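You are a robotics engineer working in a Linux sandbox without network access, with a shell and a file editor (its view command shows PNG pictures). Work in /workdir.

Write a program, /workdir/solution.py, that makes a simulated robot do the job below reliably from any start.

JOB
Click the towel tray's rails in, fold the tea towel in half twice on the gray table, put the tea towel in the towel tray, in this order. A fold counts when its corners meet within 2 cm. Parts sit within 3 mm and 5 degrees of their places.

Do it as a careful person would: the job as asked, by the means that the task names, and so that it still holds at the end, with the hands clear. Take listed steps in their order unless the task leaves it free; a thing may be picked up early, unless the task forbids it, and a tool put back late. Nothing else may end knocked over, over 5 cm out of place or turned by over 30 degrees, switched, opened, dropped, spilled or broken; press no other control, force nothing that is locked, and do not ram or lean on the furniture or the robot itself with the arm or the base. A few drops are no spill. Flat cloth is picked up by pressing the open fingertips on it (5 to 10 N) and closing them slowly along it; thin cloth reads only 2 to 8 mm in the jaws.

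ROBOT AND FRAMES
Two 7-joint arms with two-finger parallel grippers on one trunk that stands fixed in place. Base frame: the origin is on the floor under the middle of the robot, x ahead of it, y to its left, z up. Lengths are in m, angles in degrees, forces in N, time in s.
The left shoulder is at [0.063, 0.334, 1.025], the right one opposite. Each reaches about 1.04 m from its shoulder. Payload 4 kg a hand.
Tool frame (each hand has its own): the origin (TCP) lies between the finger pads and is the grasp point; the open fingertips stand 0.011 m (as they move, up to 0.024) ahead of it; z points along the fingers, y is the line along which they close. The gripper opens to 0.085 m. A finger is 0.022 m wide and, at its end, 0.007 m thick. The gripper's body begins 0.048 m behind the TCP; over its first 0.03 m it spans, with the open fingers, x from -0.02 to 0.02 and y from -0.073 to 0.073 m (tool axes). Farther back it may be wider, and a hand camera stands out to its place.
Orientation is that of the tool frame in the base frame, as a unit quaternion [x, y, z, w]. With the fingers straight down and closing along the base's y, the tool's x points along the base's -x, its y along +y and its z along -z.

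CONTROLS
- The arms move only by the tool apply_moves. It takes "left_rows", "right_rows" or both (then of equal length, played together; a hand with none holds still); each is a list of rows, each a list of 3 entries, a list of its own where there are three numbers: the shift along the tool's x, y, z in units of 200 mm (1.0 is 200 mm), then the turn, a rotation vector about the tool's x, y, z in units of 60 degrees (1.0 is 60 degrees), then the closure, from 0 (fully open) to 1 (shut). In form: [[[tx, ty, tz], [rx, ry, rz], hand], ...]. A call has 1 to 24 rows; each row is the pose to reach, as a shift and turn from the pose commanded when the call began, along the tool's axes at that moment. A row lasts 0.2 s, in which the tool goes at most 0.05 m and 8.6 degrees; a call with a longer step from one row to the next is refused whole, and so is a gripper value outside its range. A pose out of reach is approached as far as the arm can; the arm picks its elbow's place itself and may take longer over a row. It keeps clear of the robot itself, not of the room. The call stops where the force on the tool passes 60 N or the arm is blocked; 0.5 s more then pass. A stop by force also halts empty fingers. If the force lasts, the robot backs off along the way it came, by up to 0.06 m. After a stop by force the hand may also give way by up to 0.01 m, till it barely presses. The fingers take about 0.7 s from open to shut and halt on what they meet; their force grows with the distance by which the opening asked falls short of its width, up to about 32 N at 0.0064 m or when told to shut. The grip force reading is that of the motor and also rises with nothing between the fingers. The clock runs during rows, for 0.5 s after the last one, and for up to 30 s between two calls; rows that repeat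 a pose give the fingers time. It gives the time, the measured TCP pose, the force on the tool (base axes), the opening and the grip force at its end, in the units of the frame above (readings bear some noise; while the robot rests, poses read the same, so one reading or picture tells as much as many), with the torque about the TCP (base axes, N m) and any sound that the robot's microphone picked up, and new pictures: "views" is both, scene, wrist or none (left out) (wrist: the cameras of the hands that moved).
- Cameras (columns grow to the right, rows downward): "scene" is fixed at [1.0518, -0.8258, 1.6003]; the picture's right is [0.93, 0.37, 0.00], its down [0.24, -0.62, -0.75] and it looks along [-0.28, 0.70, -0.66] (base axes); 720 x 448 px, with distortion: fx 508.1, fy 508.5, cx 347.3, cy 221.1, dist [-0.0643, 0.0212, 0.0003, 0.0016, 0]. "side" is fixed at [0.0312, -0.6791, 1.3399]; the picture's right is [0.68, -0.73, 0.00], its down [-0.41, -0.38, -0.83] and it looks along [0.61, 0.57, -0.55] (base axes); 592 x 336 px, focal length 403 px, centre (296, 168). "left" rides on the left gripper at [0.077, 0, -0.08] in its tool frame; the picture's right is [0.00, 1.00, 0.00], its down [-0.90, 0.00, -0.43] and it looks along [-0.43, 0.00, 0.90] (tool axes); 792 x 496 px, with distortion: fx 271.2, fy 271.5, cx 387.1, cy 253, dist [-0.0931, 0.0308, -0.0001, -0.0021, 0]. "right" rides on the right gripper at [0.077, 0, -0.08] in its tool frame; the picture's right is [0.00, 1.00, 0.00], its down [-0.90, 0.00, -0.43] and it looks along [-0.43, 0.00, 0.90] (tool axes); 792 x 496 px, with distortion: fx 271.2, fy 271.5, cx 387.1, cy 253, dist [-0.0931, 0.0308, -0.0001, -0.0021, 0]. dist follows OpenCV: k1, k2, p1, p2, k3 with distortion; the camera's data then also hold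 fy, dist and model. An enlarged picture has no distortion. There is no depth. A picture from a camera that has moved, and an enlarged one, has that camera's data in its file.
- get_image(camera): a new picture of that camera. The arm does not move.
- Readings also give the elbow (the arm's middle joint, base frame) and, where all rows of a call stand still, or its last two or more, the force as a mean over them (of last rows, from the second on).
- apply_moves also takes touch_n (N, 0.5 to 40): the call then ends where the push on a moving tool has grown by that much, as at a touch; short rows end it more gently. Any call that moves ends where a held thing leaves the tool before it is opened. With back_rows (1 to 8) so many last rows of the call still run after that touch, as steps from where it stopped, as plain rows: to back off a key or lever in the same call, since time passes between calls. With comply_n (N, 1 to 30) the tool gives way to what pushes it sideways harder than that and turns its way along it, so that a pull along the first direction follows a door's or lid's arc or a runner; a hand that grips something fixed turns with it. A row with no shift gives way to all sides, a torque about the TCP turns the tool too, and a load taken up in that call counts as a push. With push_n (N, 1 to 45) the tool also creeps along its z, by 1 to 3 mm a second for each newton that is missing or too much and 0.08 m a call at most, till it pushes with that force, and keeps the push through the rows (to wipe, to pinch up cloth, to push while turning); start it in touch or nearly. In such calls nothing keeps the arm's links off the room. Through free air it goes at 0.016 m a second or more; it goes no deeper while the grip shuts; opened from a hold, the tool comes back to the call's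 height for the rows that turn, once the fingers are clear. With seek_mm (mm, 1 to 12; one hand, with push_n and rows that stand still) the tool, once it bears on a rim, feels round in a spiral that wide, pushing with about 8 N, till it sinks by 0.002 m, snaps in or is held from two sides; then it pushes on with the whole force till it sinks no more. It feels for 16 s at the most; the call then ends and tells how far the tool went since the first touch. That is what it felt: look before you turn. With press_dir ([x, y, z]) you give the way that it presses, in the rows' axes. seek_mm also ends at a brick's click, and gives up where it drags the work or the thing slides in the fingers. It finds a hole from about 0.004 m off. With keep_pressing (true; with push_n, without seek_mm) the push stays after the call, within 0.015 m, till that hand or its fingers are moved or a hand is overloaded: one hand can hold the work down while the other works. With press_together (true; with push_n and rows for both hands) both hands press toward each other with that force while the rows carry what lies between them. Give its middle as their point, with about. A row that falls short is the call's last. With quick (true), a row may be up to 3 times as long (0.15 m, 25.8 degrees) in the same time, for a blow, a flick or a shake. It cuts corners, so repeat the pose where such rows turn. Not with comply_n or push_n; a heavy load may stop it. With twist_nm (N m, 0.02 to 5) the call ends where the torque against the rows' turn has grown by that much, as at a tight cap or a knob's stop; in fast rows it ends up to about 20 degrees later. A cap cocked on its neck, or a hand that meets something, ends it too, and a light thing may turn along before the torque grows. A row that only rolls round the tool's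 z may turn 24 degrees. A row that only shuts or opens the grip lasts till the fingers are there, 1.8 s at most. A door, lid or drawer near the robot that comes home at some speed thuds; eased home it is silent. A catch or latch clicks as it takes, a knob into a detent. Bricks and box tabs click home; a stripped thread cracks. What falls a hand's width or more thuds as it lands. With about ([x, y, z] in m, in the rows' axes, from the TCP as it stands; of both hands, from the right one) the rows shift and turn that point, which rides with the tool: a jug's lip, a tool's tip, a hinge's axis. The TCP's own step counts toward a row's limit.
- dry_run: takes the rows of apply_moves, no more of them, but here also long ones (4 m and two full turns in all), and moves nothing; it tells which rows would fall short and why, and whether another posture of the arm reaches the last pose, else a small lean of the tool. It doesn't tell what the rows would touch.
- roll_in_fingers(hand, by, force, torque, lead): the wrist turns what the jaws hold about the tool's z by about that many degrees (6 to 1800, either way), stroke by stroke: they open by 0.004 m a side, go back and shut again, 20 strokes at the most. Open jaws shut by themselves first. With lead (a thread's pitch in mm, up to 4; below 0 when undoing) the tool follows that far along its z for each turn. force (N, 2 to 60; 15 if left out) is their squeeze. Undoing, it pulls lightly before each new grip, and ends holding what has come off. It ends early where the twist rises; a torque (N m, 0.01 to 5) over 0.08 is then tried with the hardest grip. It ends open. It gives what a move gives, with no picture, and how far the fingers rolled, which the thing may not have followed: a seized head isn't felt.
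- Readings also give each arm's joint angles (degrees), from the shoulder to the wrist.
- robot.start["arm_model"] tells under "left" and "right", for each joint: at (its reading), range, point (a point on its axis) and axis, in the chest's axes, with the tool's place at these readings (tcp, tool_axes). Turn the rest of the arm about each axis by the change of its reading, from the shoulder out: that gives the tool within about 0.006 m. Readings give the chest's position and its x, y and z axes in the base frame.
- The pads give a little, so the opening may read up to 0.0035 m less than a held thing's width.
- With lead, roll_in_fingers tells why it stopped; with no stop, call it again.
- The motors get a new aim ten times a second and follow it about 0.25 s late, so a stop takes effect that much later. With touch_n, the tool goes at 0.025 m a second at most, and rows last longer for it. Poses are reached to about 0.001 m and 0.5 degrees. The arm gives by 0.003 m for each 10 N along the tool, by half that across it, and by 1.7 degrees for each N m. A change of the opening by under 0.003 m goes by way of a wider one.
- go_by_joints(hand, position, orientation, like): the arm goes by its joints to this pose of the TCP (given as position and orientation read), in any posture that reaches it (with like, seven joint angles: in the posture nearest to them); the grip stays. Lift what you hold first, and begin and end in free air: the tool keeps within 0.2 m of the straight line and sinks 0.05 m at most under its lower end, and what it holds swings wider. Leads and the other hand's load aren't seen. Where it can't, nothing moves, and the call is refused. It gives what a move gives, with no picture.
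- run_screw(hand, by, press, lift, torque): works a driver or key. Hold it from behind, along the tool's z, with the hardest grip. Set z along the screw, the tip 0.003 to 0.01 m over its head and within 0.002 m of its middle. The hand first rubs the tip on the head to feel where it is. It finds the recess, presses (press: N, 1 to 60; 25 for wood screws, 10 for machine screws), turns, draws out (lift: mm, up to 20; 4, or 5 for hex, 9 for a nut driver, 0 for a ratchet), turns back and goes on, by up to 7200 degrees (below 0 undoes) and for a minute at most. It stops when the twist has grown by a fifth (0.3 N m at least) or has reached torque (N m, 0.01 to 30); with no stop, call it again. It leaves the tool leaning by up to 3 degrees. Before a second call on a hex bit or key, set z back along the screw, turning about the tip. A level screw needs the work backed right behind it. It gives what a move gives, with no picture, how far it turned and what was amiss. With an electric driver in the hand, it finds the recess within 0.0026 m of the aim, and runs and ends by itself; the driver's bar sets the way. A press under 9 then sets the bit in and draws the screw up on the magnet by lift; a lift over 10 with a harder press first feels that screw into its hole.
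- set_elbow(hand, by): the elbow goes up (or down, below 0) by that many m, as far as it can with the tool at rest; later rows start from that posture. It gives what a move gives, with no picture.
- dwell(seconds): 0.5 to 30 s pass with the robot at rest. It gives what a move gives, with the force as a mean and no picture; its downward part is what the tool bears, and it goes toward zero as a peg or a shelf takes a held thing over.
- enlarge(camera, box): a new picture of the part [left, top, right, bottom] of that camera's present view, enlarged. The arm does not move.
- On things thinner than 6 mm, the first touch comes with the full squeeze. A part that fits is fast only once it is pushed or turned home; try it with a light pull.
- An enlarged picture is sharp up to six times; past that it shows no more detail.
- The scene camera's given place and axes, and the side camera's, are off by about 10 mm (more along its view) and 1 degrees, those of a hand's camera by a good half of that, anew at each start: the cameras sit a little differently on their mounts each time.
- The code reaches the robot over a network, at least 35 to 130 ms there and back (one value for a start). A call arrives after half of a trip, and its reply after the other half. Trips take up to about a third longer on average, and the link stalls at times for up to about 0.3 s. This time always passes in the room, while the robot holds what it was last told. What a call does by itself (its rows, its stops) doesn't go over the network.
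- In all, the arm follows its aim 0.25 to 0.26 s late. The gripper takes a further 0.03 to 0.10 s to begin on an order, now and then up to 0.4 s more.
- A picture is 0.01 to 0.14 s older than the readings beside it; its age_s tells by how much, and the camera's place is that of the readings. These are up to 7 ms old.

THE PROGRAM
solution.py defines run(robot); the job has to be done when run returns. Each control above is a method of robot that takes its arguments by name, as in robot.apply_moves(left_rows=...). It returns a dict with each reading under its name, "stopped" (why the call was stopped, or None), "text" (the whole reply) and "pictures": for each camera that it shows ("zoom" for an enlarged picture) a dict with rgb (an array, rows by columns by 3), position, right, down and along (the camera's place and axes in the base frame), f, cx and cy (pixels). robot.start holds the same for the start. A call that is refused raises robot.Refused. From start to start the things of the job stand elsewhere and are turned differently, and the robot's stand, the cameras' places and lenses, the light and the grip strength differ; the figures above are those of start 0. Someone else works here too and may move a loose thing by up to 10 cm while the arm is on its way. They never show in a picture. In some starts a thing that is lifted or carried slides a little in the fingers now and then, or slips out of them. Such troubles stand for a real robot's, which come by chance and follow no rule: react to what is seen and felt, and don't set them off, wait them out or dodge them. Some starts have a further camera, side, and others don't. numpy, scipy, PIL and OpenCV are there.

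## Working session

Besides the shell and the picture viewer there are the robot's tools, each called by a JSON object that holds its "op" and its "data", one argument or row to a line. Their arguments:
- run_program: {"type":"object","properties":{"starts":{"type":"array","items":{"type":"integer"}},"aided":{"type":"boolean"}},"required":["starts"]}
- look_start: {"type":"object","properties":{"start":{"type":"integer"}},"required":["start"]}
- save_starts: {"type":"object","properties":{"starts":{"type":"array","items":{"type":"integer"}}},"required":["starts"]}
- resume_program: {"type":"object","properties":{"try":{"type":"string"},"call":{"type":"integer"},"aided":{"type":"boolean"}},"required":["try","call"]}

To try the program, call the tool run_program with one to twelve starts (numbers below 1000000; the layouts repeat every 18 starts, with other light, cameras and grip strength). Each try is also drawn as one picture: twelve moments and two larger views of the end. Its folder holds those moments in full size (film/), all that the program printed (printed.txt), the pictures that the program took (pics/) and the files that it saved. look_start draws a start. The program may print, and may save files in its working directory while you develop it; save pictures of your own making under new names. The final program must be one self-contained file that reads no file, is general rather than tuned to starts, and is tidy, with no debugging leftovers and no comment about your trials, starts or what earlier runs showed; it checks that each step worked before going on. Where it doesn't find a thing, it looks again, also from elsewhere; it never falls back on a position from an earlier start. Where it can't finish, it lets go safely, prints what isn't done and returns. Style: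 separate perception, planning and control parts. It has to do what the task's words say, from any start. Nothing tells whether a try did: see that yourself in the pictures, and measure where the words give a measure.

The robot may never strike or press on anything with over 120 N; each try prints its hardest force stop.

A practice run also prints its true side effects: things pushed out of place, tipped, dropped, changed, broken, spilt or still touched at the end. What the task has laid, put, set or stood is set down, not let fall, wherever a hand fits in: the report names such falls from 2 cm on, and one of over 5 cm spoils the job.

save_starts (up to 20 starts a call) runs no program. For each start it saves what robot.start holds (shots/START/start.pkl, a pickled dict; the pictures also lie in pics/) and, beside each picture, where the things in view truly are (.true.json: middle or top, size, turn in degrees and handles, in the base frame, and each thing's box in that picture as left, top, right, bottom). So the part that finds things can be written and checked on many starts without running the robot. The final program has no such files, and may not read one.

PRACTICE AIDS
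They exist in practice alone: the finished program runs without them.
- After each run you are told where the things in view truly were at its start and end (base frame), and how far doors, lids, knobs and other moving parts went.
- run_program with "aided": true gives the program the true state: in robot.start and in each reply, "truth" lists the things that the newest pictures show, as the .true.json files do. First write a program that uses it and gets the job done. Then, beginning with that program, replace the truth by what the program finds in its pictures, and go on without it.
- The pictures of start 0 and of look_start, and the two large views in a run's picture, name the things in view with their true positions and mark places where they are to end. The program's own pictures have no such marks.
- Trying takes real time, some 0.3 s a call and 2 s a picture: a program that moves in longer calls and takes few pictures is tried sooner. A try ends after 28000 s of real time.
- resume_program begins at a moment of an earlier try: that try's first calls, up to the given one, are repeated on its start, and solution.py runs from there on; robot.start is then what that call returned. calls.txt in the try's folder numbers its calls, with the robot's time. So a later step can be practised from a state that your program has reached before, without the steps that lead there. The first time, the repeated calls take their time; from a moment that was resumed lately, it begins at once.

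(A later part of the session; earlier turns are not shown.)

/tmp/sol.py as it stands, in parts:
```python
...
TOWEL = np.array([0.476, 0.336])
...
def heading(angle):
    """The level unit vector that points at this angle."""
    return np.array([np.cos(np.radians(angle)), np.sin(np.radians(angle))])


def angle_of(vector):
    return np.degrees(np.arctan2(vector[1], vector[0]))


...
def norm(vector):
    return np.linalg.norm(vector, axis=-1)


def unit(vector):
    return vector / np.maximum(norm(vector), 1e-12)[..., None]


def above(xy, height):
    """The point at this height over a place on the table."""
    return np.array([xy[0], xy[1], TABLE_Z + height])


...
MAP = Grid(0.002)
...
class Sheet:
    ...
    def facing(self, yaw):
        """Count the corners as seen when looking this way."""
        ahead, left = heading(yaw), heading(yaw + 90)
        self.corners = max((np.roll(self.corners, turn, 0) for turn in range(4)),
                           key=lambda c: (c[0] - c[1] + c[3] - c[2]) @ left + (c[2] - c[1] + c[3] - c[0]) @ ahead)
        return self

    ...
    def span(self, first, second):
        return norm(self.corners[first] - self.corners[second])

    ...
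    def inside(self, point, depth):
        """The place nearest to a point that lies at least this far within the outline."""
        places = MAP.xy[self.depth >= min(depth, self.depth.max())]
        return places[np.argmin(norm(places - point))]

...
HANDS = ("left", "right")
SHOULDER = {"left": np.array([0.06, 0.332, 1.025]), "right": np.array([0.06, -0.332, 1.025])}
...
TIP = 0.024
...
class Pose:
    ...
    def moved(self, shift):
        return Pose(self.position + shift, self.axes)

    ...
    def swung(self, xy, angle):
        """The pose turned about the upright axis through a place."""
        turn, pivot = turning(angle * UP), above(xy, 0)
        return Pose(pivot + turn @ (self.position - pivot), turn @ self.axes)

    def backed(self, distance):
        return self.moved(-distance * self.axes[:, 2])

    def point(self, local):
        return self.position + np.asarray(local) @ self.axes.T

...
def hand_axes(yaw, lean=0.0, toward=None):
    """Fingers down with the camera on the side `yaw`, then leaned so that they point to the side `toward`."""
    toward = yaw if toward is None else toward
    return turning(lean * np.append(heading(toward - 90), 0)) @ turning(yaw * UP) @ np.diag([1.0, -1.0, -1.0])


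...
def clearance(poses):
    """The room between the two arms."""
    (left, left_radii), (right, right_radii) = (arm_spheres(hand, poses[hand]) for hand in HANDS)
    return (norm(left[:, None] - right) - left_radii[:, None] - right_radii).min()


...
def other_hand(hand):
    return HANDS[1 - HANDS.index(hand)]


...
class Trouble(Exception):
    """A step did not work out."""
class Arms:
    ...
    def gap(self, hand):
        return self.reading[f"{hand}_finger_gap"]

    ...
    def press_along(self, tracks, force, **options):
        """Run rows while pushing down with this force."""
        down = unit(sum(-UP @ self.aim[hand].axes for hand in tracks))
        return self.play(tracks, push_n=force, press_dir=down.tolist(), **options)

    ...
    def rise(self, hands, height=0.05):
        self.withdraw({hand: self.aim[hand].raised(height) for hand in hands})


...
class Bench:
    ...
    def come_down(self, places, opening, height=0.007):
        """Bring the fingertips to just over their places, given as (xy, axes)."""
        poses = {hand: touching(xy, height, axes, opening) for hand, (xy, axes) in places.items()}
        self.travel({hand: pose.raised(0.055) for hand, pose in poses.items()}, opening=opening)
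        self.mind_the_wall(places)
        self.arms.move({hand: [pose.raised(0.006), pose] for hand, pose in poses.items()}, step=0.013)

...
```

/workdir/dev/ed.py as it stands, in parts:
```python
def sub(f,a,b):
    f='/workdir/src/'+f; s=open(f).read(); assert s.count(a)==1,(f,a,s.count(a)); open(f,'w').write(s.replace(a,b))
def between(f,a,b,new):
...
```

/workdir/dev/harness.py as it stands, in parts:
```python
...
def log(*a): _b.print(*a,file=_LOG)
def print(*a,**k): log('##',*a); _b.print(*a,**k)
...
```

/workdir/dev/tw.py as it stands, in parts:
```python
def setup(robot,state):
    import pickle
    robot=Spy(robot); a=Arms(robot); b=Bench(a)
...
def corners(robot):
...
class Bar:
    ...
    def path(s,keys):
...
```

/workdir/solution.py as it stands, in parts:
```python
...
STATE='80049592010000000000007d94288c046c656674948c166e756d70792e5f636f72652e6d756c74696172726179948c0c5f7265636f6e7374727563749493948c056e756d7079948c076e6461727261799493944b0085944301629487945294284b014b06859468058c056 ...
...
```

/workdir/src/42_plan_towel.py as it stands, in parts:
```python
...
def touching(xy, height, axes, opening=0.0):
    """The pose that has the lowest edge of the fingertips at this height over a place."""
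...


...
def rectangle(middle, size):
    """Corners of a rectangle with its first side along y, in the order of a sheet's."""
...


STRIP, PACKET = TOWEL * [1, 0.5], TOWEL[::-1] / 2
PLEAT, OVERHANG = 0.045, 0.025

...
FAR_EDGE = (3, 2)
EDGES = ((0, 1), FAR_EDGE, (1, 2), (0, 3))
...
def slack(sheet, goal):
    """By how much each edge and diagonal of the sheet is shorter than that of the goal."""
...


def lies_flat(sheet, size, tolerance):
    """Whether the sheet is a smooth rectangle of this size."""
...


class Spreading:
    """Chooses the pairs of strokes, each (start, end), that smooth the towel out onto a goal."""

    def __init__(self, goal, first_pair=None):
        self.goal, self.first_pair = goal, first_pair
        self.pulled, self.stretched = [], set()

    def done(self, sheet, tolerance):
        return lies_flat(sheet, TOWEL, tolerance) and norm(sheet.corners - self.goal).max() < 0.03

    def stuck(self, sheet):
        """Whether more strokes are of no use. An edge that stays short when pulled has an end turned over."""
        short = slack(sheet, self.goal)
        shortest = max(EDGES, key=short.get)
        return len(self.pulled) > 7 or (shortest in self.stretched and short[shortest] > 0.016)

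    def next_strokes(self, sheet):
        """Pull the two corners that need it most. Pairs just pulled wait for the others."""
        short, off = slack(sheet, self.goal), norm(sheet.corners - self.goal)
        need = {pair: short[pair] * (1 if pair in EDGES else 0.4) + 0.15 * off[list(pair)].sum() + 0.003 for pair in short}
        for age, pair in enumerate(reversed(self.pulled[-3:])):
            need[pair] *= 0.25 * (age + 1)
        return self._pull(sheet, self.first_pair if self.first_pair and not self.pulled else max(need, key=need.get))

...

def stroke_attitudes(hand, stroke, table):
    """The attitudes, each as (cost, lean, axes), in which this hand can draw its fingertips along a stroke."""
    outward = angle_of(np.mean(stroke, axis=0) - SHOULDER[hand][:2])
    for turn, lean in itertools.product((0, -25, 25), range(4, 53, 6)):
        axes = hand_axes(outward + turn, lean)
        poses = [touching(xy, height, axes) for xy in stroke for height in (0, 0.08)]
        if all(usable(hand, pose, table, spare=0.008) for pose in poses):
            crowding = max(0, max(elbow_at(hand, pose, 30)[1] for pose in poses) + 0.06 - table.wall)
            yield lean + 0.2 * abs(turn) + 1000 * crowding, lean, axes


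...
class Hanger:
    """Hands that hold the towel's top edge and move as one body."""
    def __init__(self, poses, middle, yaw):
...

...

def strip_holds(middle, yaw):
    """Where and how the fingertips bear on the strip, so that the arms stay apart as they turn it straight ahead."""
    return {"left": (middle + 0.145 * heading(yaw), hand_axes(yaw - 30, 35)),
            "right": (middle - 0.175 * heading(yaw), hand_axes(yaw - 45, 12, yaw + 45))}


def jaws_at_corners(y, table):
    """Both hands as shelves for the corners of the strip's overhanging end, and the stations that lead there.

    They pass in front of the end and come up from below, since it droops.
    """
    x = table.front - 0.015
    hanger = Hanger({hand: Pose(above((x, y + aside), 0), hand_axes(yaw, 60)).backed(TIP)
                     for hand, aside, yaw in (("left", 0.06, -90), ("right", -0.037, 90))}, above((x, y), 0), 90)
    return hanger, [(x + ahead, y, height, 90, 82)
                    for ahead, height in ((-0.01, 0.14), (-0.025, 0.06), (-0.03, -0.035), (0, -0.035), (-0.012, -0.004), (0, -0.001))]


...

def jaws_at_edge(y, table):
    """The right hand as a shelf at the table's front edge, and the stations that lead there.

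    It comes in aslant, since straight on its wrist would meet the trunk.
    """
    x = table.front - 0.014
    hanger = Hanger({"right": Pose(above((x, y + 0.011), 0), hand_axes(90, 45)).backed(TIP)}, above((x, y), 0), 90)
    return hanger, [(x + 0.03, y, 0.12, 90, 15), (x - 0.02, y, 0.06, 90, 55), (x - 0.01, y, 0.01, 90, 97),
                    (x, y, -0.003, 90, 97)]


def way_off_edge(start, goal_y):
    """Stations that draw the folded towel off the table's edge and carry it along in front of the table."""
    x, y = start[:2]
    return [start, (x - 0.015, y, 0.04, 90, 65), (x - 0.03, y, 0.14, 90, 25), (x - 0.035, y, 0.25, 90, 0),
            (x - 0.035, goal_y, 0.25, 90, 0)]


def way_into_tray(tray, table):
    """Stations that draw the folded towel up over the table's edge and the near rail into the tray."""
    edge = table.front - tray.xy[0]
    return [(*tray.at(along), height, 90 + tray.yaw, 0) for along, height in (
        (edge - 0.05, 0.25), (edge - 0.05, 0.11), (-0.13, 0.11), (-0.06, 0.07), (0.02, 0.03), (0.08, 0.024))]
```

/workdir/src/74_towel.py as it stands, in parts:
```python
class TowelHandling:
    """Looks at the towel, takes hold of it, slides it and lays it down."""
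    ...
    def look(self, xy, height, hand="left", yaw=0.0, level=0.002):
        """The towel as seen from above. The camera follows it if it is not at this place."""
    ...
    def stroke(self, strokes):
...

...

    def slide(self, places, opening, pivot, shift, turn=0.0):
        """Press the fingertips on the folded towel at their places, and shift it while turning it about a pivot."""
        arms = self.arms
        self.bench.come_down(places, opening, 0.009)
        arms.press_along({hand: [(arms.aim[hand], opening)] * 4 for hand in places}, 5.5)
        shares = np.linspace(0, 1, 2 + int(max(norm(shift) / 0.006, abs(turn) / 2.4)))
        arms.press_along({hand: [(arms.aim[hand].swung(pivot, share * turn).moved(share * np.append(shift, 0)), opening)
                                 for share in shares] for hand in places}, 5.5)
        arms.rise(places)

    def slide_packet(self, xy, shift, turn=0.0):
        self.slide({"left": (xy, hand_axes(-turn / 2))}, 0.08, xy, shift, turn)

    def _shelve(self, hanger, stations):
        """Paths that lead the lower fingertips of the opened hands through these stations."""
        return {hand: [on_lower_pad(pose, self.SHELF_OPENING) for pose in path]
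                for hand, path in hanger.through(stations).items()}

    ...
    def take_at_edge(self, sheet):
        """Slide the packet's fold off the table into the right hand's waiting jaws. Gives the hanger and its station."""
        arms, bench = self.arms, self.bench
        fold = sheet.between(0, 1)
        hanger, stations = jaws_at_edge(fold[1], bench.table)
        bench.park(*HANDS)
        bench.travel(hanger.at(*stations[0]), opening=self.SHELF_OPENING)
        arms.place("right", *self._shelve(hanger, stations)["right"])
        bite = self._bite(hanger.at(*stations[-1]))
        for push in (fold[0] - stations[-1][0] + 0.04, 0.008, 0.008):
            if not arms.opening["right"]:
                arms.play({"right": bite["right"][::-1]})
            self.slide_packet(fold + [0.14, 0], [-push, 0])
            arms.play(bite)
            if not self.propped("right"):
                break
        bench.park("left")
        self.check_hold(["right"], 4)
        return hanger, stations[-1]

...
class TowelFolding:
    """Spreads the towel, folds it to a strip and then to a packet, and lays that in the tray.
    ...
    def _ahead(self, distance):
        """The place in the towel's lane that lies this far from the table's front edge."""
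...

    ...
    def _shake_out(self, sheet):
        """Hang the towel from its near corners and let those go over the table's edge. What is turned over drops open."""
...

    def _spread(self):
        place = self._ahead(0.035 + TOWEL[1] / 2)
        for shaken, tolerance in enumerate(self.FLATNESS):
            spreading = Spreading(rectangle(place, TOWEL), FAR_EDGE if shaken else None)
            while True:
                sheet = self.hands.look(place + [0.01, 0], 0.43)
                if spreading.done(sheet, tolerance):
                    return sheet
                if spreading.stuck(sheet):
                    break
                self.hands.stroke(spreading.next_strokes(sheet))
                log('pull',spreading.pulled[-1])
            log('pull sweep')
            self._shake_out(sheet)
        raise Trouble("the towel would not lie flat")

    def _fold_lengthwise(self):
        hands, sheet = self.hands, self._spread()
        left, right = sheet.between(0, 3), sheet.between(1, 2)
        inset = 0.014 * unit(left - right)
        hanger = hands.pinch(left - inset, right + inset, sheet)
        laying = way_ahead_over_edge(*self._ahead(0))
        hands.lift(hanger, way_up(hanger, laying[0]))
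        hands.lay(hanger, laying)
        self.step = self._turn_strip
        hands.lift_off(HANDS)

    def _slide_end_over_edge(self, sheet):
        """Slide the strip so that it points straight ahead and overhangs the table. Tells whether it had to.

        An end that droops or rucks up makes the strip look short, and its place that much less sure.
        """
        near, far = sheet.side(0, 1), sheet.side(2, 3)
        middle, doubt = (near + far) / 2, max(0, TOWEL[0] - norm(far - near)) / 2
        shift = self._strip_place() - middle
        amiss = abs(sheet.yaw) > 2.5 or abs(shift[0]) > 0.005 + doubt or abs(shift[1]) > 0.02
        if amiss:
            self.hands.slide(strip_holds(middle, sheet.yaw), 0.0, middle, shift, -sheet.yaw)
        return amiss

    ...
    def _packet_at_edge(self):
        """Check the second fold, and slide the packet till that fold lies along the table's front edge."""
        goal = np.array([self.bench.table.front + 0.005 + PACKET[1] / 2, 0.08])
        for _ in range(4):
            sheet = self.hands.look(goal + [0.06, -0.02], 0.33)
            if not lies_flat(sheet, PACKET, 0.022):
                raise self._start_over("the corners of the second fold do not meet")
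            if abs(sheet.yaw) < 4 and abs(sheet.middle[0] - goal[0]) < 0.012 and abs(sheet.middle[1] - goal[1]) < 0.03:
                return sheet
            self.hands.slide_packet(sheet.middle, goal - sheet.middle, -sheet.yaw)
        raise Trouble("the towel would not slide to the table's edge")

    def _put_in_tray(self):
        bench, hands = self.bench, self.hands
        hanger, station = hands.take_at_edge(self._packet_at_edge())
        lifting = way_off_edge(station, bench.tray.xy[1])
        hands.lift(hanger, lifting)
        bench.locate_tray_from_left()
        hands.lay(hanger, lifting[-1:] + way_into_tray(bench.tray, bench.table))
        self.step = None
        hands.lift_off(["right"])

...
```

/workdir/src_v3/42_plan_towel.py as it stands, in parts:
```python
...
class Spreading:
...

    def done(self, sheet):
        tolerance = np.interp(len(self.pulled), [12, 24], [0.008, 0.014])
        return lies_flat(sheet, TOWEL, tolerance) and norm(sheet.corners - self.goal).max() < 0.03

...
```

{"op": "resume_program", "data": {
  "try": "081_start16",
  "call": 274,
  "aided": true
}}

```text
start 16: the program ran to its end; ended at 583 s after 16 calls; force stops 0; side effects: none; picture: runs/083_start16/film.png
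truly, at the start (base frame, m): long rail middle [0.715, 0.478, 0.757], turned 77.0 degrees; long rail middle [0.706, 0.293, 0.757], turned -88.0 degrees; short rail middle [0.698, 0.332, 0.757], turned 3.0 degrees; short rail middle [0.715, -0.06, 0.757], turned 168.0 degrees; tea towel middle [0.777, 0.104, 0.758], its own corners [[0.686, 0.204, 0.741], [0.706, 0.049, 0.741], [0.901, 0.025, 0.742], [0.873, 0.233, 0.742]], 23% lying open; gray table top [0.845, 0.025, 0.74], turned -90.0 degrees; towel tray top [0.71, -0.35, 0.749], turned -90.0 degrees; door lever middle [0.339, 0.622, 1.021], turned to -0.0 degrees (shut 0.0, open 40.0)
truly, at the end (base frame, m): long rail middle [0.712, -0.232, 0.766], turned -90.0 degrees; long rail middle [0.713, -0.482, 0.766], turned -90.0 degrees; short rail middle [0.863, -0.357, 0.766], turned 90.0 degrees; short rail middle [0.563, -0.357, 0.766], turned 90.0 degrees; tea towel middle [0.679, 0.088, 0.744], its own corners [[0.571, 0.328, 0.741], [0.485, -0.034, 0.731], [0.738, -0.177, 0.741], [0.867, 0.273, 0.741]], 79% lying open; gray table top [0.845, 0.025, 0.74], turned -90.0 degrees; towel tray top [0.713, -0.357, 0.749], turned -90.0 degrees; towel tray middle [0.713, -0.357, 0.747], turned -90.0 degrees
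truly, parts that move: door lever turns from 0 (shut) to 40 (open) degrees: -0 at the start, -0 to -0 on the way, -0 at the end
```

```bash
cd /workdir; ./show 083_start16 3 620; ./lg 083_start16 . 200
```

```text
1 t=551/11  L [0.6328,0.0772,1.0838] F[-0.2,0.1,1.0] g0.0853 | R [0.5798,-0.4194,1.0393] F[0.0,0.2,0.2] g0.0851 
2 get_image left towel [[0.513,0.246,0.741],[0.584,-0.186,0.741],[0.87,-0.166,0.741],[0.847,0.25,0.741]] open 0.88 top 0.756 
sheet 0 [[0.51,0.248],[0.536,-0.166],[0.867,-0.185],[0.847,0.253]] [0.414 0.439 0.331 0.336 0.561 0.522] rag 0.024
3 t=555/21  L [0.6781,0.2071,0.8299] F[0.9,0.2,1.1] g0.0 | R [0.684,-0.06,0.8254] F[0.2,0.9,0.1] g0.0 
4 t=557/26  L [0.6797,0.2072,0.7757] F[0.6,-0.7,0.1] g0.0 | R [0.6863,-0.0606,0.772] F[0.2,-0.4,1.0] g0.0 
5 t=558/32 {'push_n': 5.5} L [0.683,0.2096,0.767] F[-0.1,0.2,-0.7] g0.0 | R [0.6843,-0.0614,0.7653] F[-0.2,-0.5,4.3] g0.0 
6 t=564/70 {'push_n': 5.5} L [0.7887,0.1764,0.766] F[-1.6,0.3,1.9] g0.0 | R [0.5672,0.0187,0.7655] F[1.7,0.0,1.6] g0.0 
7 t=568/95 {'push_n': 5.5} L [0.7874,0.0951,0.7658] F[0.5,2.0,4.6] g0.0 | R [0.516,0.0971,0.7653] F[0.6,-0.6,3.5] g0.0 
9 enlarge scene towel [[0.816,0.27,0.741],[0.481,0.221,0.602],[0.492,-0.081,0.611],[0.831,-0.064,0.741]] open 0.72 top 0.752 
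10 get_image side towel [[0.816,0.27,0.741],[0.484,0.222,0.602],[0.485,-0.082,0.611],[0.831,-0.064,0.741]] open 0.72 top 0.752 
11 t=574/137 {'push_n': 5.5} L [0.7755,0.2368,0.7657] F[2.9,-3.2,7.4] g0.0 | R [0.6129,0.0292,0.7653] F[-1.5,1.6,7.7] g0.0 
12 t=577/165 {'push_n': 5.5} L [0.7054,0.2772,0.7659] F[4.4,-1.0,8.6] g0.0 | R [0.6949,0.0023,0.7652] F[-0.4,0.2,9.4] g0.0 ['right hand out of reach,approached as far as the arm can: row 15 (row 15: j
13 t=579/173  L [0.7024,0.2813,0.8105] F[0.6,-0.3,-0.1] g0.0 | R [0.6788,-0.0071,0.8101] F[-0.6,0.4,0.6] g0.0 
14 t=583/183  L [0.6359,0.0771,1.0813] F[0.0,0.4,0.1] g0.0851 | R [0.5832,-0.4241,1.0381] F[-0.2,-0.5,0.2] g0.0848 
15 get_image left towel [[0.571,0.328,0.741],[0.485,-0.034,0.731],[0.738,-0.177,0.741],[0.867,0.273,0.741]] open 0.79 top 0.772 
sheet 0 [[0.569,0.331],[0.486,-0.03],[0.739,-0.18],[0.868,0.277]] [0.37  0.475 0.294 0.304 0.538 0.49 ] rag 0.032
16 enlarge scene 
```

View /workdir/v/m.png

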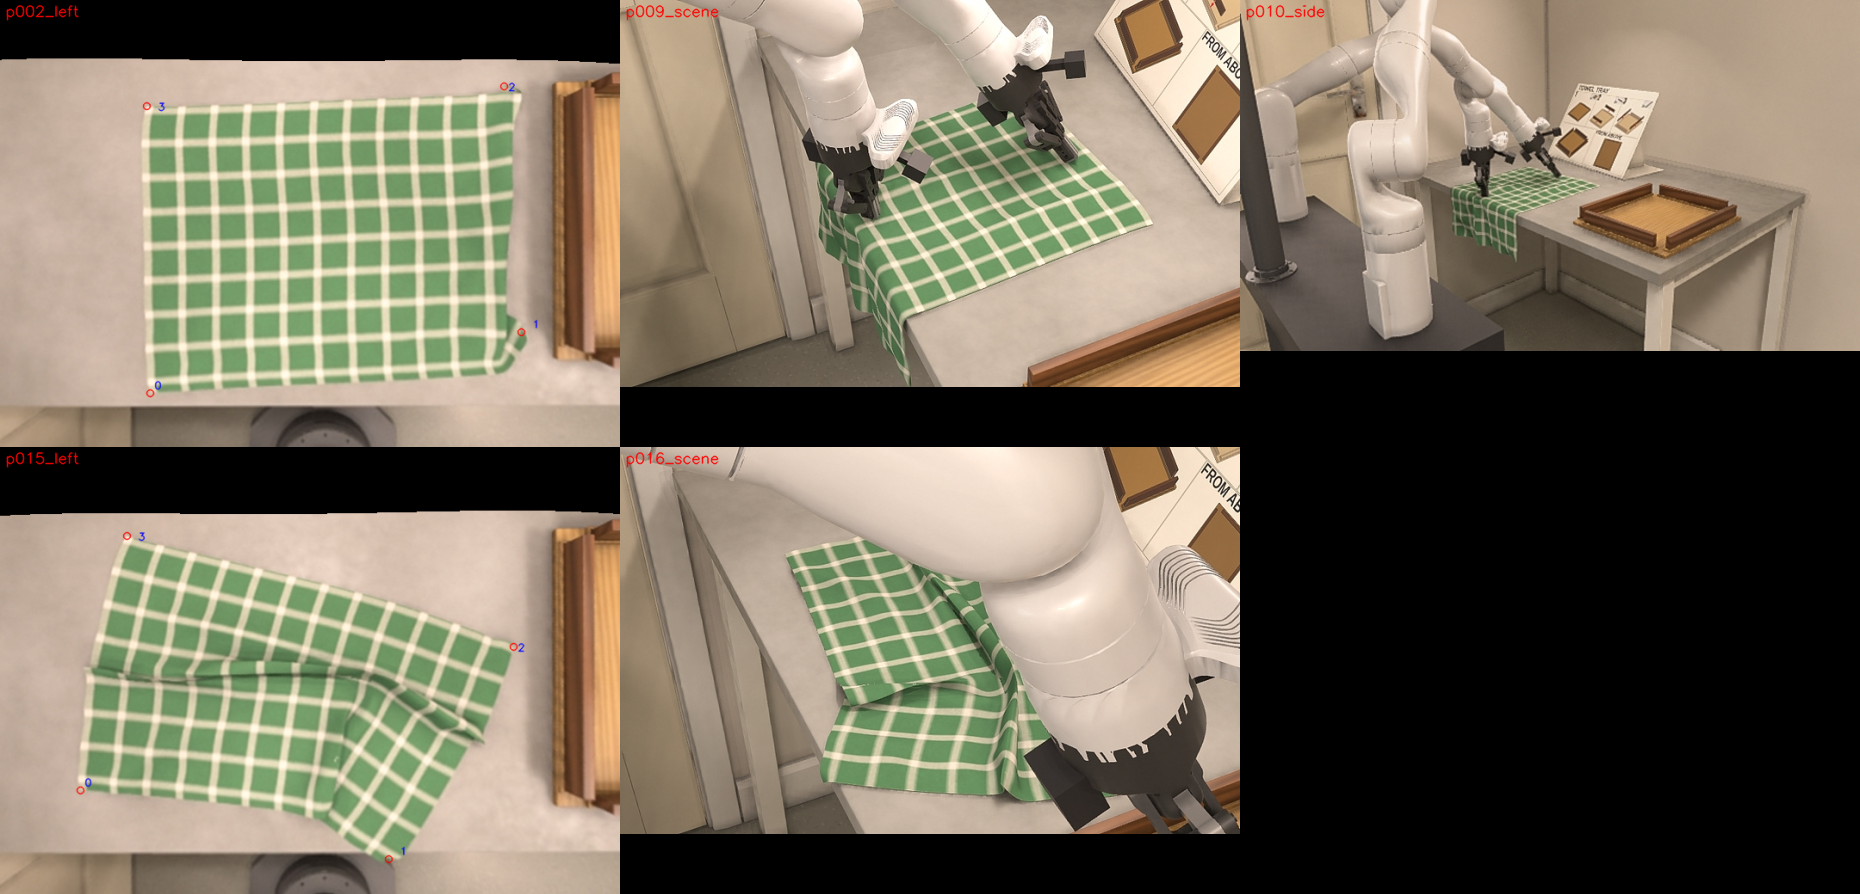

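```bash
cd /workdir && grep "^12 " runs/083_start16/log.txt | cut -c150-420; python dev/fk.py R 083_start16 | sed -n 3,9p; python dev/fk.py L 083_start16 | sed -n 3,9p; cat src/20_view.py | sed -n 1,140p
```

```text
22,86,0,1,-10,96,18] ['right hand out of reach, approached as far as the arm can: row 15 (row 15: joint 4 at its end (1 is at the shoulder); short by 0.005 m and 2.0 degrees']
083 4 [ 0.69 -0.06  0.77] [17,73,-1,29,-9,82,29] elb [ 0.45 -0.22  1.15] wr [ 0.74 -0.12  1.08] -3
083 5 [ 0.68 -0.06  0.77] [17,72,-2,32,-9,80,29] elb [ 0.44 -0.22  1.16] wr [ 0.73 -0.12  1.08] -4
083 6 [0.57 0.02 0.77] [34,53,7,78,-23,42,-22] elb [ 0.34 -0.15  1.28] wr [ 0.56 -0.04  1.07] 4
083 7 [0.52 0.1  0.77] [55,53,23,81,-30,38,-65] elb [ 0.26 -0.06  1.28] wr [0.47 0.05 1.08] 17
083 11 [0.61 0.03 0.77] [29,60,3,60,-17,55,-8] elb [ 0.38 -0.16  1.24] wr [ 0.62 -0.03  1.08] 1
083 12 [0.69 0.   0.77] [22,86,0,1,-10,96,18] elb [ 0.45 -0.18  1.05] wr [ 0.74 -0.05  1.07] -50
083 13 [ 0.68 -0.01  0.81] [22,74,-1,20,-9,89,20] elb [ 0.44 -0.18  1.14] wr [ 0.72 -0.06  1.12] -4
083 4 [0.68 0.21 0.78] [43,63,33,72,7,48,-93] elb [0.34 0.08 1.21] wr [0.59 0.06 1.03] -28
083 5 [0.68 0.21 0.77] [43,64,33,71,7,47,-93] elb [0.34 0.08 1.21] wr [0.6  0.05 1.02] -28
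083 6 [0.79 0.18 0.77] [22,58,10,77,25,13,-48] elb [0.39 0.2  1.25] wr [0.62 0.16 1.03] -7
083 7 [0.79 0.1  0.77] [1,63,-25,73,39,15,-11] elb [0.43 0.33 1.22] wr [0.64 0.19 1.02] 23
083 11 [0.78 0.24 0.77] [28,59,22,79,16,16,-60] elb [0.38 0.17 1.24] wr [0.61 0.17 1.02] -17
083 12 [0.71 0.28 0.77] [38,64,35,74,5,41,-85] elb [0.36 0.1  1.21] wr [0.61 0.12 1.02] -30
083 13 [0.7  0.28 0.81] [38,59,36,74,6,45,-83] elb [0.35 0.11 1.24] wr [0.62 0.12 1.07] -29
# ---------------------------------------------------------------------------------------------
# Perception
# ---------------------------------------------------------------------------------------------

class View:
    """A picture with its camera, and the colour classes of its pixels."""

    def __init__(self, picture, finger_gap=None, mount_error=np.zeros(6)):
        self.given_origin = np.array(picture["position"], float)
        self.given_axes = np.array([picture["right"], picture["down"], picture["along"]], float)
        self.matrix = np.array([[picture["f"], 0, picture["cx"]],
                                [0, picture.get("fy", picture["f"]), picture["cy"]], [0, 0, 1]], float)
        self.distortion = np.array(picture.get("dist", np.zeros(5)), float)
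        self.correct(mount_error)
        self.colour = self._balanced(np.asarray(picture["rgb"], np.float32))
        smooth = cv2.GaussianBlur(self.colour, (0, 0), 0.8)
        self.hue, self.saturation, self.value = cv2.split(cv2.cvtColor(smooth, cv2.COLOR_RGB2HSV))
        self.clear = np.ones(self.hue.shape, bool) if finger_gap is None else ~self._fingers(finger_gap)

    def correct(self, mount_error):
        """Apply the camera's shift and turn on its mount, both in the camera's own axes."""
        self.origin = self.given_origin + mount_error[:3] @ self.given_axes
        self.axes = Rotation.from_rotvec(mount_error[3:], degrees=True).as_matrix().T @ self.given_axes

    def _balanced(self, rgb):
        """Scale the colours so that the gray table reads (1, 1, 1)."""
        x, y = np.meshgrid(np.linspace(0.52, 0.92, 40), np.linspace(-0.5, 0.45, 95))
        pixels, seen = self.project(np.stack([x, y, np.full_like(x, TABLE_Z)], -1), rgb.shape)
        samples = rgb[pixels[seen][:, 1].astype(int), pixels[seen][:, 0].astype(int)]
        samples = samples[(samples.min(axis=1) > 0.72 * samples.max(axis=1)) & (samples.max(axis=1) > 85)]
        if len(samples) < 30:
            samples = rgb.reshape(-1, 3)
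        level = samples.mean(axis=1, keepdims=True) + 1
        return rgb / (np.median(samples / level, axis=0) * np.median(level)).astype(np.float32)

    def _fingers(self, gap):
        """The pixels that the hand's own fingers may cover."""
        v, u = np.indices(self.hue.shape)
        x = np.abs(u - self.matrix[0, 2]) / self.matrix[0, 0]
        y = (v - self.matrix[1, 2]) / self.matrix[1, 1]
        return y > np.where(x < 5 * gap - 0.14, 0.55, 0.09 + 0.58 * np.maximum(x - 5 * gap - 0.13, 0))

    @property
    def dark_wood(self):
        hue = wrap(self.hue)
        return (hue > -10) & (hue < 28.5) & (self.saturation > np.interp(hue, [16, 28], [0.12, 0.18]))

    @property
    def light_wood(self):
        return (self.hue >= 28.5) & (self.hue < 62) & (self.saturation > 0.2)

    @property
    def greenness(self):
        """About 1 on the towel's green, and 0 on gray, white and wood."""
        red, green, blue = cv2.split(cv2.GaussianBlur(self.colour, (0, 0), 0.7))
        return np.clip((green - red) / (green + 0.1) / 0.3, 0, 1) * (green > blue - 0.02)

    def project(self, points, shape=None):
        """Pixels of these points, and which of them lie within the picture."""
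        rows, columns = (shape or self.colour.shape)[:2]
        local = (points - self.origin) @ self.axes.T
        depth = np.maximum(local[..., 2], 1e-3)
        x, y = local[..., 0] / depth, local[..., 1] / depth
        r2 = x * x + y * y
        k1, k2, p1, p2, k3 = self.distortion
        gain = 1 + r2 * (k1 + r2 * (k2 + r2 * k3))
        u = self.matrix[0, 0] * (x * gain + 2 * p1 * x * y + p2 * (r2 + 2 * x * x)) + self.matrix[0, 2]
        v = self.matrix[1, 1] * (y * gain + 2 * p2 * x * y + p1 * (r2 + 2 * y * y)) + self.matrix[1, 2]
        seen = (local[..., 2] > 0.01) & (u >= 1) & (u <= columns - 2) & (v >= 1) & (v <= rows - 2)
        return np.clip(np.stack([u, v], -1), -1e4, 1e4).astype(np.float32), seen

    def slant(self, points):
        """How far these points lie to the side of the camera, for each metre below it."""
        return norm(points[..., :2] - self.origin[:2]) / (self.origin[2] - points[..., 2])

    def sight_lines(self, pixels):
        """Directions through these pixels, in the camera's axes."""
        flat = cv2.undistortPointsIter(np.asarray(pixels, float).reshape(-1, 1, 2), self.matrix,
                                       self.distortion, None, None, (3, 40, 1e-6)).reshape(-1, 2)
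        return np.column_stack([flat, np.ones(len(flat))])

    def meet(self, lines, height):
        """Where sight lines cross the level at this height over the table."""
        rays = lines @ self.axes
        reach = (TABLE_Z + height - self.origin[2]) / np.minimum(rays[:, 2], -1e-3)
        return self.origin[:2] + rays[:, :2] * reach[:, None]

    def sample(self, image, points):
        """The image's values at these points, and where they can be trusted."""
        pixels, seen = self.project(points)
        seen &= cv2.remap(self.clear.astype(np.uint8), pixels, None, cv2.INTER_NEAREST) > 0
        return cv2.remap(image.astype(np.float32), pixels, None, cv2.INTER_LINEAR), seen

    def covered(self, boxes, margin):
        """The pixels that these boxes cover when grown by a margin."""
        mask = np.zeros(self.hue.shape, np.uint8)
        for box in boxes:
            cuts = np.linspace(-1, 1, 9) * (box.half[0] + margin)
            for ends in zip(cuts, cuts[1:]):
                pixels, seen = self.project(np.array([above(box.at(along, side * (box.half[1] + margin)), height)
                                                      for along in ends for side in (-1, 1)
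                                                      for height in (box.foot, box.top)]))
                if seen.any():
                    cv2.fillConvexPoly(mask, np.round(cv2.convexHull(pixels)).astype(np.int32), 1)
        return mask > 0

    def outline(self, mask):
        """Sight lines along the border between a wooden thing and the bare table, finer than a pixel."""
        contours, _ = cv2.findContours(mask.astype(np.uint8), cv2.RETR_LIST, cv2.CHAIN_APPROX_NONE)
        contours = [contour[:, 0] for contour in contours if len(contour) > 60]
        if not contours:
            return np.zeros((0, 3))
        pixels = np.concatenate(contours)[:30000]
        rise_v, rise_u = np.gradient(cv2.GaussianBlur(mask.astype(np.float32), (0, 0), 1.5))
        outward = -unit(np.column_stack([rise[pixels[:, 1], pixels[:, 0]] for rise in (rise_u, rise_v)]))
        steps = np.arange(-3.5, 4.6, 0.25)
        probes = (pixels[:, None] + outward[:, None] * steps[:, None]).astype(np.float32)
        warmth = cv2.remap(cv2.GaussianBlur(self.colour[..., 0] - self.colour[..., 2], (0, 0), 0.6),
                           probes, None, cv2.INTER_LINEAR)
        clear = cv2.remap(self.clear.astype(np.uint8), probes, None, cv2.INTER_NEAREST).all(axis=1)
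        inside, outside = warmth[:, :4].mean(axis=1), warmth[:, -4:].mean(axis=1)
        good = clear & (np.abs(outside) < 0.06) & (inside - outside > 0.08)
        if not good.any():
            return np.zeros((0, 3))
        share = (warmth[good] - outside[good, None]) / (inside - outside)[good, None]
        offset = steps[0] - 0.125 + 0.25 * np.clip((share - 0.2) / 0.4, 0, 1).sum(axis=1)
        return self.sight_lines(pixels[good] + outward[good] * offset[:, None])

    def misses(self, lines, boxes):
        """By how much each sight line passes by the nearest of these boxes (below zero: through it)."""
        return np.min([box.distance(self.meet(lines, height)) for box in boxes
                       for height in np.linspace(box.foot, box.top, 2 + int((box.top - box.foot) / 0.004))], axis=0)
```

```bash
cd /workdir && cp -r src src_v4 && PYTHONPATH=dev python3 - <<'E'
from ed import *
between('42_plan_towel.py','def strip_holds(','def jaws_at_corners(','''def turning_holds(far, near):
    """How the fingertips bear on two places, so that the arms stay apart as they turn their line straight ahead."""
    yaw = angle_of(far - near)
    leader, side = ("left", 1) if yaw > -45 else ("right", -1)
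    return {leader: (far, hand_axes(yaw - 30 * side, 35)), other_hand(leader): (near, hand_axes(yaw - 15 * side, 22))}


''')
between('42_plan_towel.py','    def stuck(self, sheet):','    def next_strokes(','''    def stuck(self, sheet):
        """Whether more strokes are of no use. An edge that stays short when pulled has an end turned over."""
        short = slack(sheet, self.goal)
        shortest = max(EDGES, key=short.get)
        limit = self.tolerance if shortest in self.pulled[-1:] else 0.016
        return len(self.pulled) > 7 or (shortest in self.stretched and short[shortest] > limit)

''')
sub('42_plan_towel.py','''    def __init__(self, goal, first_pair=None):
        self.goal, self.first_pair = goal, first_pair
''','''    def __init__(self, goal, tolerance, first_pair=None):
        self.goal, self.tolerance, self.first_pair = goal, tolerance, first_pair
''')
sub('42_plan_towel.py','''    def done(self, sheet, tolerance):
        return lies_flat(sheet, TOWEL, tolerance)''','''    def done(self, sheet):
        return lies_flat(sheet, TOWEL, self.tolerance)''')
sub('42_plan_towel.py','''def stroke_attitudes(''','''def tucked_end(sheet, tried):
    """The end, left (1) or right (-1), that is less square and so more likely turned over. 0 if no length is missing."""
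    if min(sheet.span(0, 1), sheet.span(3, 2)) > TOWEL[0] - 0.008 or sheet.area < 0.7 * TOWEL.prod():
        return 0
    along = MAP.xy[sheet.cells] @ unit(sheet.between(0, 3) - sheet.between(1, 2))

    def fullness(end):
        return np.sum(end * along > np.max(end * along) - 0.05) * MAP.cell ** 2 / (0.05 * TOWEL[1])

    return min((-1, 1), key=lambda end: fullness(end) + 0.05 * tried.count(end))


def stroke_attitudes(''')
between('42_plan_towel.py','def jaws_at_edge(','def way_into_tray(','''def jaws_at_edge(y, table):
    """The right hand as a shelf at the table's front edge, and the stations that lead there.

    It comes in aslant, since straight on its wrist would meet the trunk. The packet is turned a little to face it.
    """
    x, yaw = table.front - 0.014, 90 + PACKET_TURN
    hanger = Hanger({"right": Pose(above((x, y + 0.01), 0), hand_axes(90, 30)).backed(TIP)}, above((x, y), 0), 90)
    return hanger, [(x + ahead, y + 0.012, height, yaw, pitch) for ahead, height, pitch in (
        (0.03, 0.12, 25), (-0.02, 0.06, 60), (-0.01, 0.01, 96), (0.002, -0.003, 96))]


def way_off_edge(start, goal_y):
    """Stations that draw the folded towel off the table's edge and carry it along in front of the table."""
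    x, y, _, yaw, _ = start
    return [start, (x - 0.015, y, 0.04, yaw, 65), (x - 0.03, y, 0.14, yaw, 25), (x - 0.035, y, 0.25, yaw, 0),
            (x - 0.035, goal_y, 0.25, 90, 0)]


''')
sub('42_plan_towel.py','PLEAT, OVERHANG = 0.045, 0.025','PLEAT, OVERHANG, PACKET_TURN = 0.045, 0.025, 15')
between('74_towel.py','    def slide(self, places','    def _shelve(','''    def slide(self, places, opening, *legs):
        """Press the fingertips on the towel at their places, and move it through legs of (pivot, shift, turn)."""
        arms = self.arms
        self.bench.come_down(places, opening, 0.007)
        arms.press_along({hand: [(arms.aim[hand], opening)] * 4 for hand in places}, 5.5)
        for pivot, shift, turn in legs:
            shares = np.linspace(0, 1, 2 + int(max(norm(shift) / 0.006, abs(turn) / 2.4)))
            arms.press_along({hand: [(arms.aim[hand].swung(pivot, share * turn).moved(share * np.append(shift, 0)), opening)
                                     for share in shares] for hand in places}, 5.5)
        arms.rise(places)

    def slide_packet(self, xy, pivot, shift, turn=0.0):
        self.slide({"left": (xy, hand_axes(-turn / 2))}, 0.08, (pivot, shift, turn))

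''')
sub('74_towel.py','''        for push in (fold[0] - stations[-1][0] + 0.04, 0.008, 0.008):
''','''        for push, turn in ((fold[0] - stations[-1][0] + 0.046, PACKET_TURN), (0.006, 5), (0.006, 5)):
''')
sub('74_towel.py','self.slide_packet(fold + [0.14, 0], [-push, 0])','self.slide_packet(fold + [0.13, 0], fold, [-push, 0], turn)')
sub('74_towel.py','self.hands.slide_packet(sheet.middle, goal - sheet.middle, -sheet.yaw)','self.hands.slide_packet(sheet.middle, sheet.middle, goal - sheet.middle, -sheet.yaw)')
sub('74_towel.py','''            self.hands.slide(strip_holds(middle, sheet.yaw), 0.0, middle, shift, -sheet.yaw)
''','''            holds = turning_holds(middle + 0.145 * heading(sheet.yaw), middle - 0.175 * heading(sheet.yaw))
            self.hands.slide(holds, 0.0, (middle, shift, -sheet.yaw))
''')
between('74_towel.py','    def _spread(self):','    def _fold_lengthwise(self):','''    def _swing_end_off_table(self, sheet, end):
        """Slide the towel round till one end hangs off the table and drops open, and back again."""
        sheet, goal = sheet.facing(-90 * end), self._ahead(0.092) + [0, 0.02]
        far, middle, near = (sheet.between(2, 3) - back * heading(sheet.yaw) for back in (0.04, TOWEL[0] / 2, 0.308))
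        self.hands.slide(turning_holds(far, near), 0.0, (middle, goal - middle, -sheet.yaw), (goal, [0.01, 0], -90 * end))

    def _spread(self):
        """Pull the corners apart. If that does not make the towel flat, let it drop open and pull again."""
        place, tried = self._ahead(0.035 + TOWEL[1] / 2), []
        for tolerance in self.FLATNESS:
            spreading = Spreading(rectangle(place, TOWEL), tolerance, FAR_EDGE if tried else None)
            while not spreading.done(sheet := self.hands.look(place + [0.01, 0], 0.43)):
                if spreading.stuck(sheet):
                    break
                self.hands.stroke(spreading.next_strokes(sheet))
                log('pull',spreading.pulled[-1])
            else:
                return sheet
            tried.append(tucked_end(sheet, tried))
            log('pull sweep',tried[-1]+1)
            if tried[-1]:
                self._swing_end_off_table(sheet, tried[-1])
            else:
                self._shake_out(sheet)
        raise Trouble("the towel would not lie flat")

''')
sub('74_towel.py','''        hanger, station = hands.take_at_edge(self._packet_at_edge())
''','''        sheet = self._packet_at_edge()
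        hands.pat(sheet.inside(sheet.corners[3], 0.012))
        hanger, station = hands.take_at_edge(sheet)
''')
sub('74_towel.py','''    def slide_packet(self''','''    def pat(self, xy):
        self.slide({"left": (xy, hand_axes(0, 10))}, 0.0)

    def slide_packet(self''')
E
cat >> dev/harness.py <<'E'
_pat=TowelHandling.pat
def _pat2(s,xy):
    _pat(s,xy); s.arms.look('left'); log('JAWS pat')
TowelHandling.pat=_pat2
_tae=TowelHandling.take_at_edge
def _tae2(s,sheet):
    try: return _tae(s,sheet)
    finally: s.arms.look('right'); log('JAWS',s.arms.gap('right'))
TowelHandling.take_at_edge=_tae2
E
cat > /tmp/c.py <<'E'
import sys; sys.path.insert(0,'/workdir/dev')
from lib import *
for lane in (0.02,0.078,0.12):
  for end in (-1,1,0):
    yaw=-90*(end or -1); mid=np.array([0.70 if end else 0.635,lane]); goal=np.array([0.587,lane+.02]) if end else np.array([0.708,lane-0.1])
    h=turning_holds(mid+(0.198 if end else .145)*heading(yaw),mid-(0.07 if end else .175)*heading(yaw)); P={k:touching(xy,0,ax) for k,(xy,ax) in h.items()}
    o=[]
    for s in np.linspace(0,1,5):
        Q={k:p.swung(mid,-s*yaw).moved(s*np.append(goal-mid,0)) for k,p in P.items()}
        o.append((round(clearance(Q),2),*[round(norm(Q[k].point([0,0,-.31])-SHOULDER[k]),2) for k in HANDS]))
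    print(lane,end,np.array(o).T.tolist())
E
cat > dev/r_s3.py <<'E'
def run(robot):
    robot,arms,bench=setup(robot,STATE); bench.filled_seats={0,1,2,3}; t=TowelFolding(bench); t.ATTEMPTS=1
    try: t.run()
    except Trouble as e: print(e)
E
./mkt 081_start16 < dev/r_s3.py; python /tmp/c.py
```

```text
0.02 -1 [[0.07, 0.07, 0.07, 0.07, 0.05], [0.61, 0.59, 0.59, 0.59, 0.6], [0.63, 0.55, 0.5, 0.5, 0.53]]
0.02 1 [[0.07, 0.07, 0.07, 0.07, 0.05], [0.62, 0.54, 0.48, 0.46, 0.47], [0.63, 0.61, 0.61, 0.62, 0.63]]
0.02 0 [[0.11, 0.11, 0.11, 0.11, 0.06], [0.58, 0.59, 0.62, 0.66, 0.71], [0.55, 0.46, 0.41, 0.41, 0.46]]
0.078 -1 [[0.07, 0.07, 0.07, 0.07, 0.04], [0.59, 0.57, 0.57, 0.57, 0.58], [0.65, 0.58, 0.54, 0.54, 0.58]]
0.078 1 [[0.07, 0.07, 0.07, 0.07, 0.06], [0.62, 0.52, 0.46, 0.43, 0.44], [0.66, 0.64, 0.64, 0.65, 0.66]]
0.078 0 [[0.11, 0.11, 0.11, 0.11, 0.06], [0.55, 0.57, 0.59, 0.63, 0.69], [0.56, 0.48, 0.43, 0.44, 0.5]]
0.12 -1 [[0.07, 0.07, 0.07, 0.07, 0.04], [0.58, 0.56, 0.56, 0.57, 0.58], [0.67, 0.6, 0.56, 0.57, 0.61]]
0.12 1 [[0.07, 0.07, 0.07, 0.07, 0.06], [0.61, 0.52, 0.45, 0.41, 0.41], [0.69, 0.67, 0.66, 0.67, 0.68]]
0.12 0 [[0.11, 0.11, 0.11, 0.11, 0.05], [0.53, 0.55, 0.58, 0.62, 0.67], [0.57, 0.49, 0.45, 0.46, 0.53]]
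```

```bash
cd /workdir && wc -l src/*.py && ls runs | tail -5
```

```text
    16 src/00_head.py
    73 src/10_geom.py
   134 src/20_view.py
   296 src/22_parts.py
   112 src/24_towel.py
   288 src/40_plan.py
   238 src/42_plan_towel.py
   146 src/60_ctl.py
   198 src/70_bench.py
   287 src/72_rails.py
   315 src/74_towel.py
    12 src/90_run.py
  2115 total
081_start45
081_start52
081_start7
082_start16
083_start16
```

{"op": "resume_program", "data": {
  "try": "081_start16",
  "call": 274,
  "aided": true
}}

```text
start 16: the program ran to its end; ended at 848 s after 105 calls; force stops 0; side effects: none; picture: runs/084_start16/film.png
truly, at the start (base frame, m): long rail middle [0.715, 0.478, 0.757], turned 77.0 degrees; long rail middle [0.706, 0.293, 0.757], turned -88.0 degrees; short rail middle [0.698, 0.332, 0.757], turned 3.0 degrees; short rail middle [0.715, -0.06, 0.757], turned 168.0 degrees; tea towel middle [0.777, 0.104, 0.758], its own corners [[0.686, 0.204, 0.741], [0.706, 0.049, 0.741], [0.901, 0.025, 0.742], [0.873, 0.233, 0.742]], 23% lying open; gray table top [0.845, 0.025, 0.74], turned -90.0 degrees; towel tray top [0.71, -0.35, 0.749], turned -90.0 degrees; door lever middle [0.339, 0.622, 1.021], turned to -0.0 degrees (shut 0.0, open 40.0)
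truly, at the end (base frame, m): long rail middle [0.712, -0.232, 0.766], turned -90.0 degrees; long rail middle [0.713, -0.482, 0.766], turned -90.0 degrees; short rail middle [0.863, -0.357, 0.766], turned 90.0 degrees; short rail middle [0.563, -0.357, 0.766], turned 90.0 degrees; tea towel middle [0.732, -0.356, 0.752], its own corners [[0.619, -0.281, 0.757], [0.615, -0.282, 0.752], [0.614, -0.281, 0.75], [0.617, -0.283, 0.758]], 26% lying open; gray table top [0.845, 0.025, 0.74], turned -90.0 degrees; towel tray top [0.713, -0.357, 0.749], turned -90.0 degrees; towel tray middle [0.713, -0.357, 0.747], turned -90.0 degrees; door lever middle [0.339, 0.622, 1.021], turned to -0.0 degrees (shut 0.0, open 40.0)
truly, parts that move: door lever turns from 0 (shut) to 40 (open) degrees: -0 at the start, -0 to -0 on the way, -0 at the end
```

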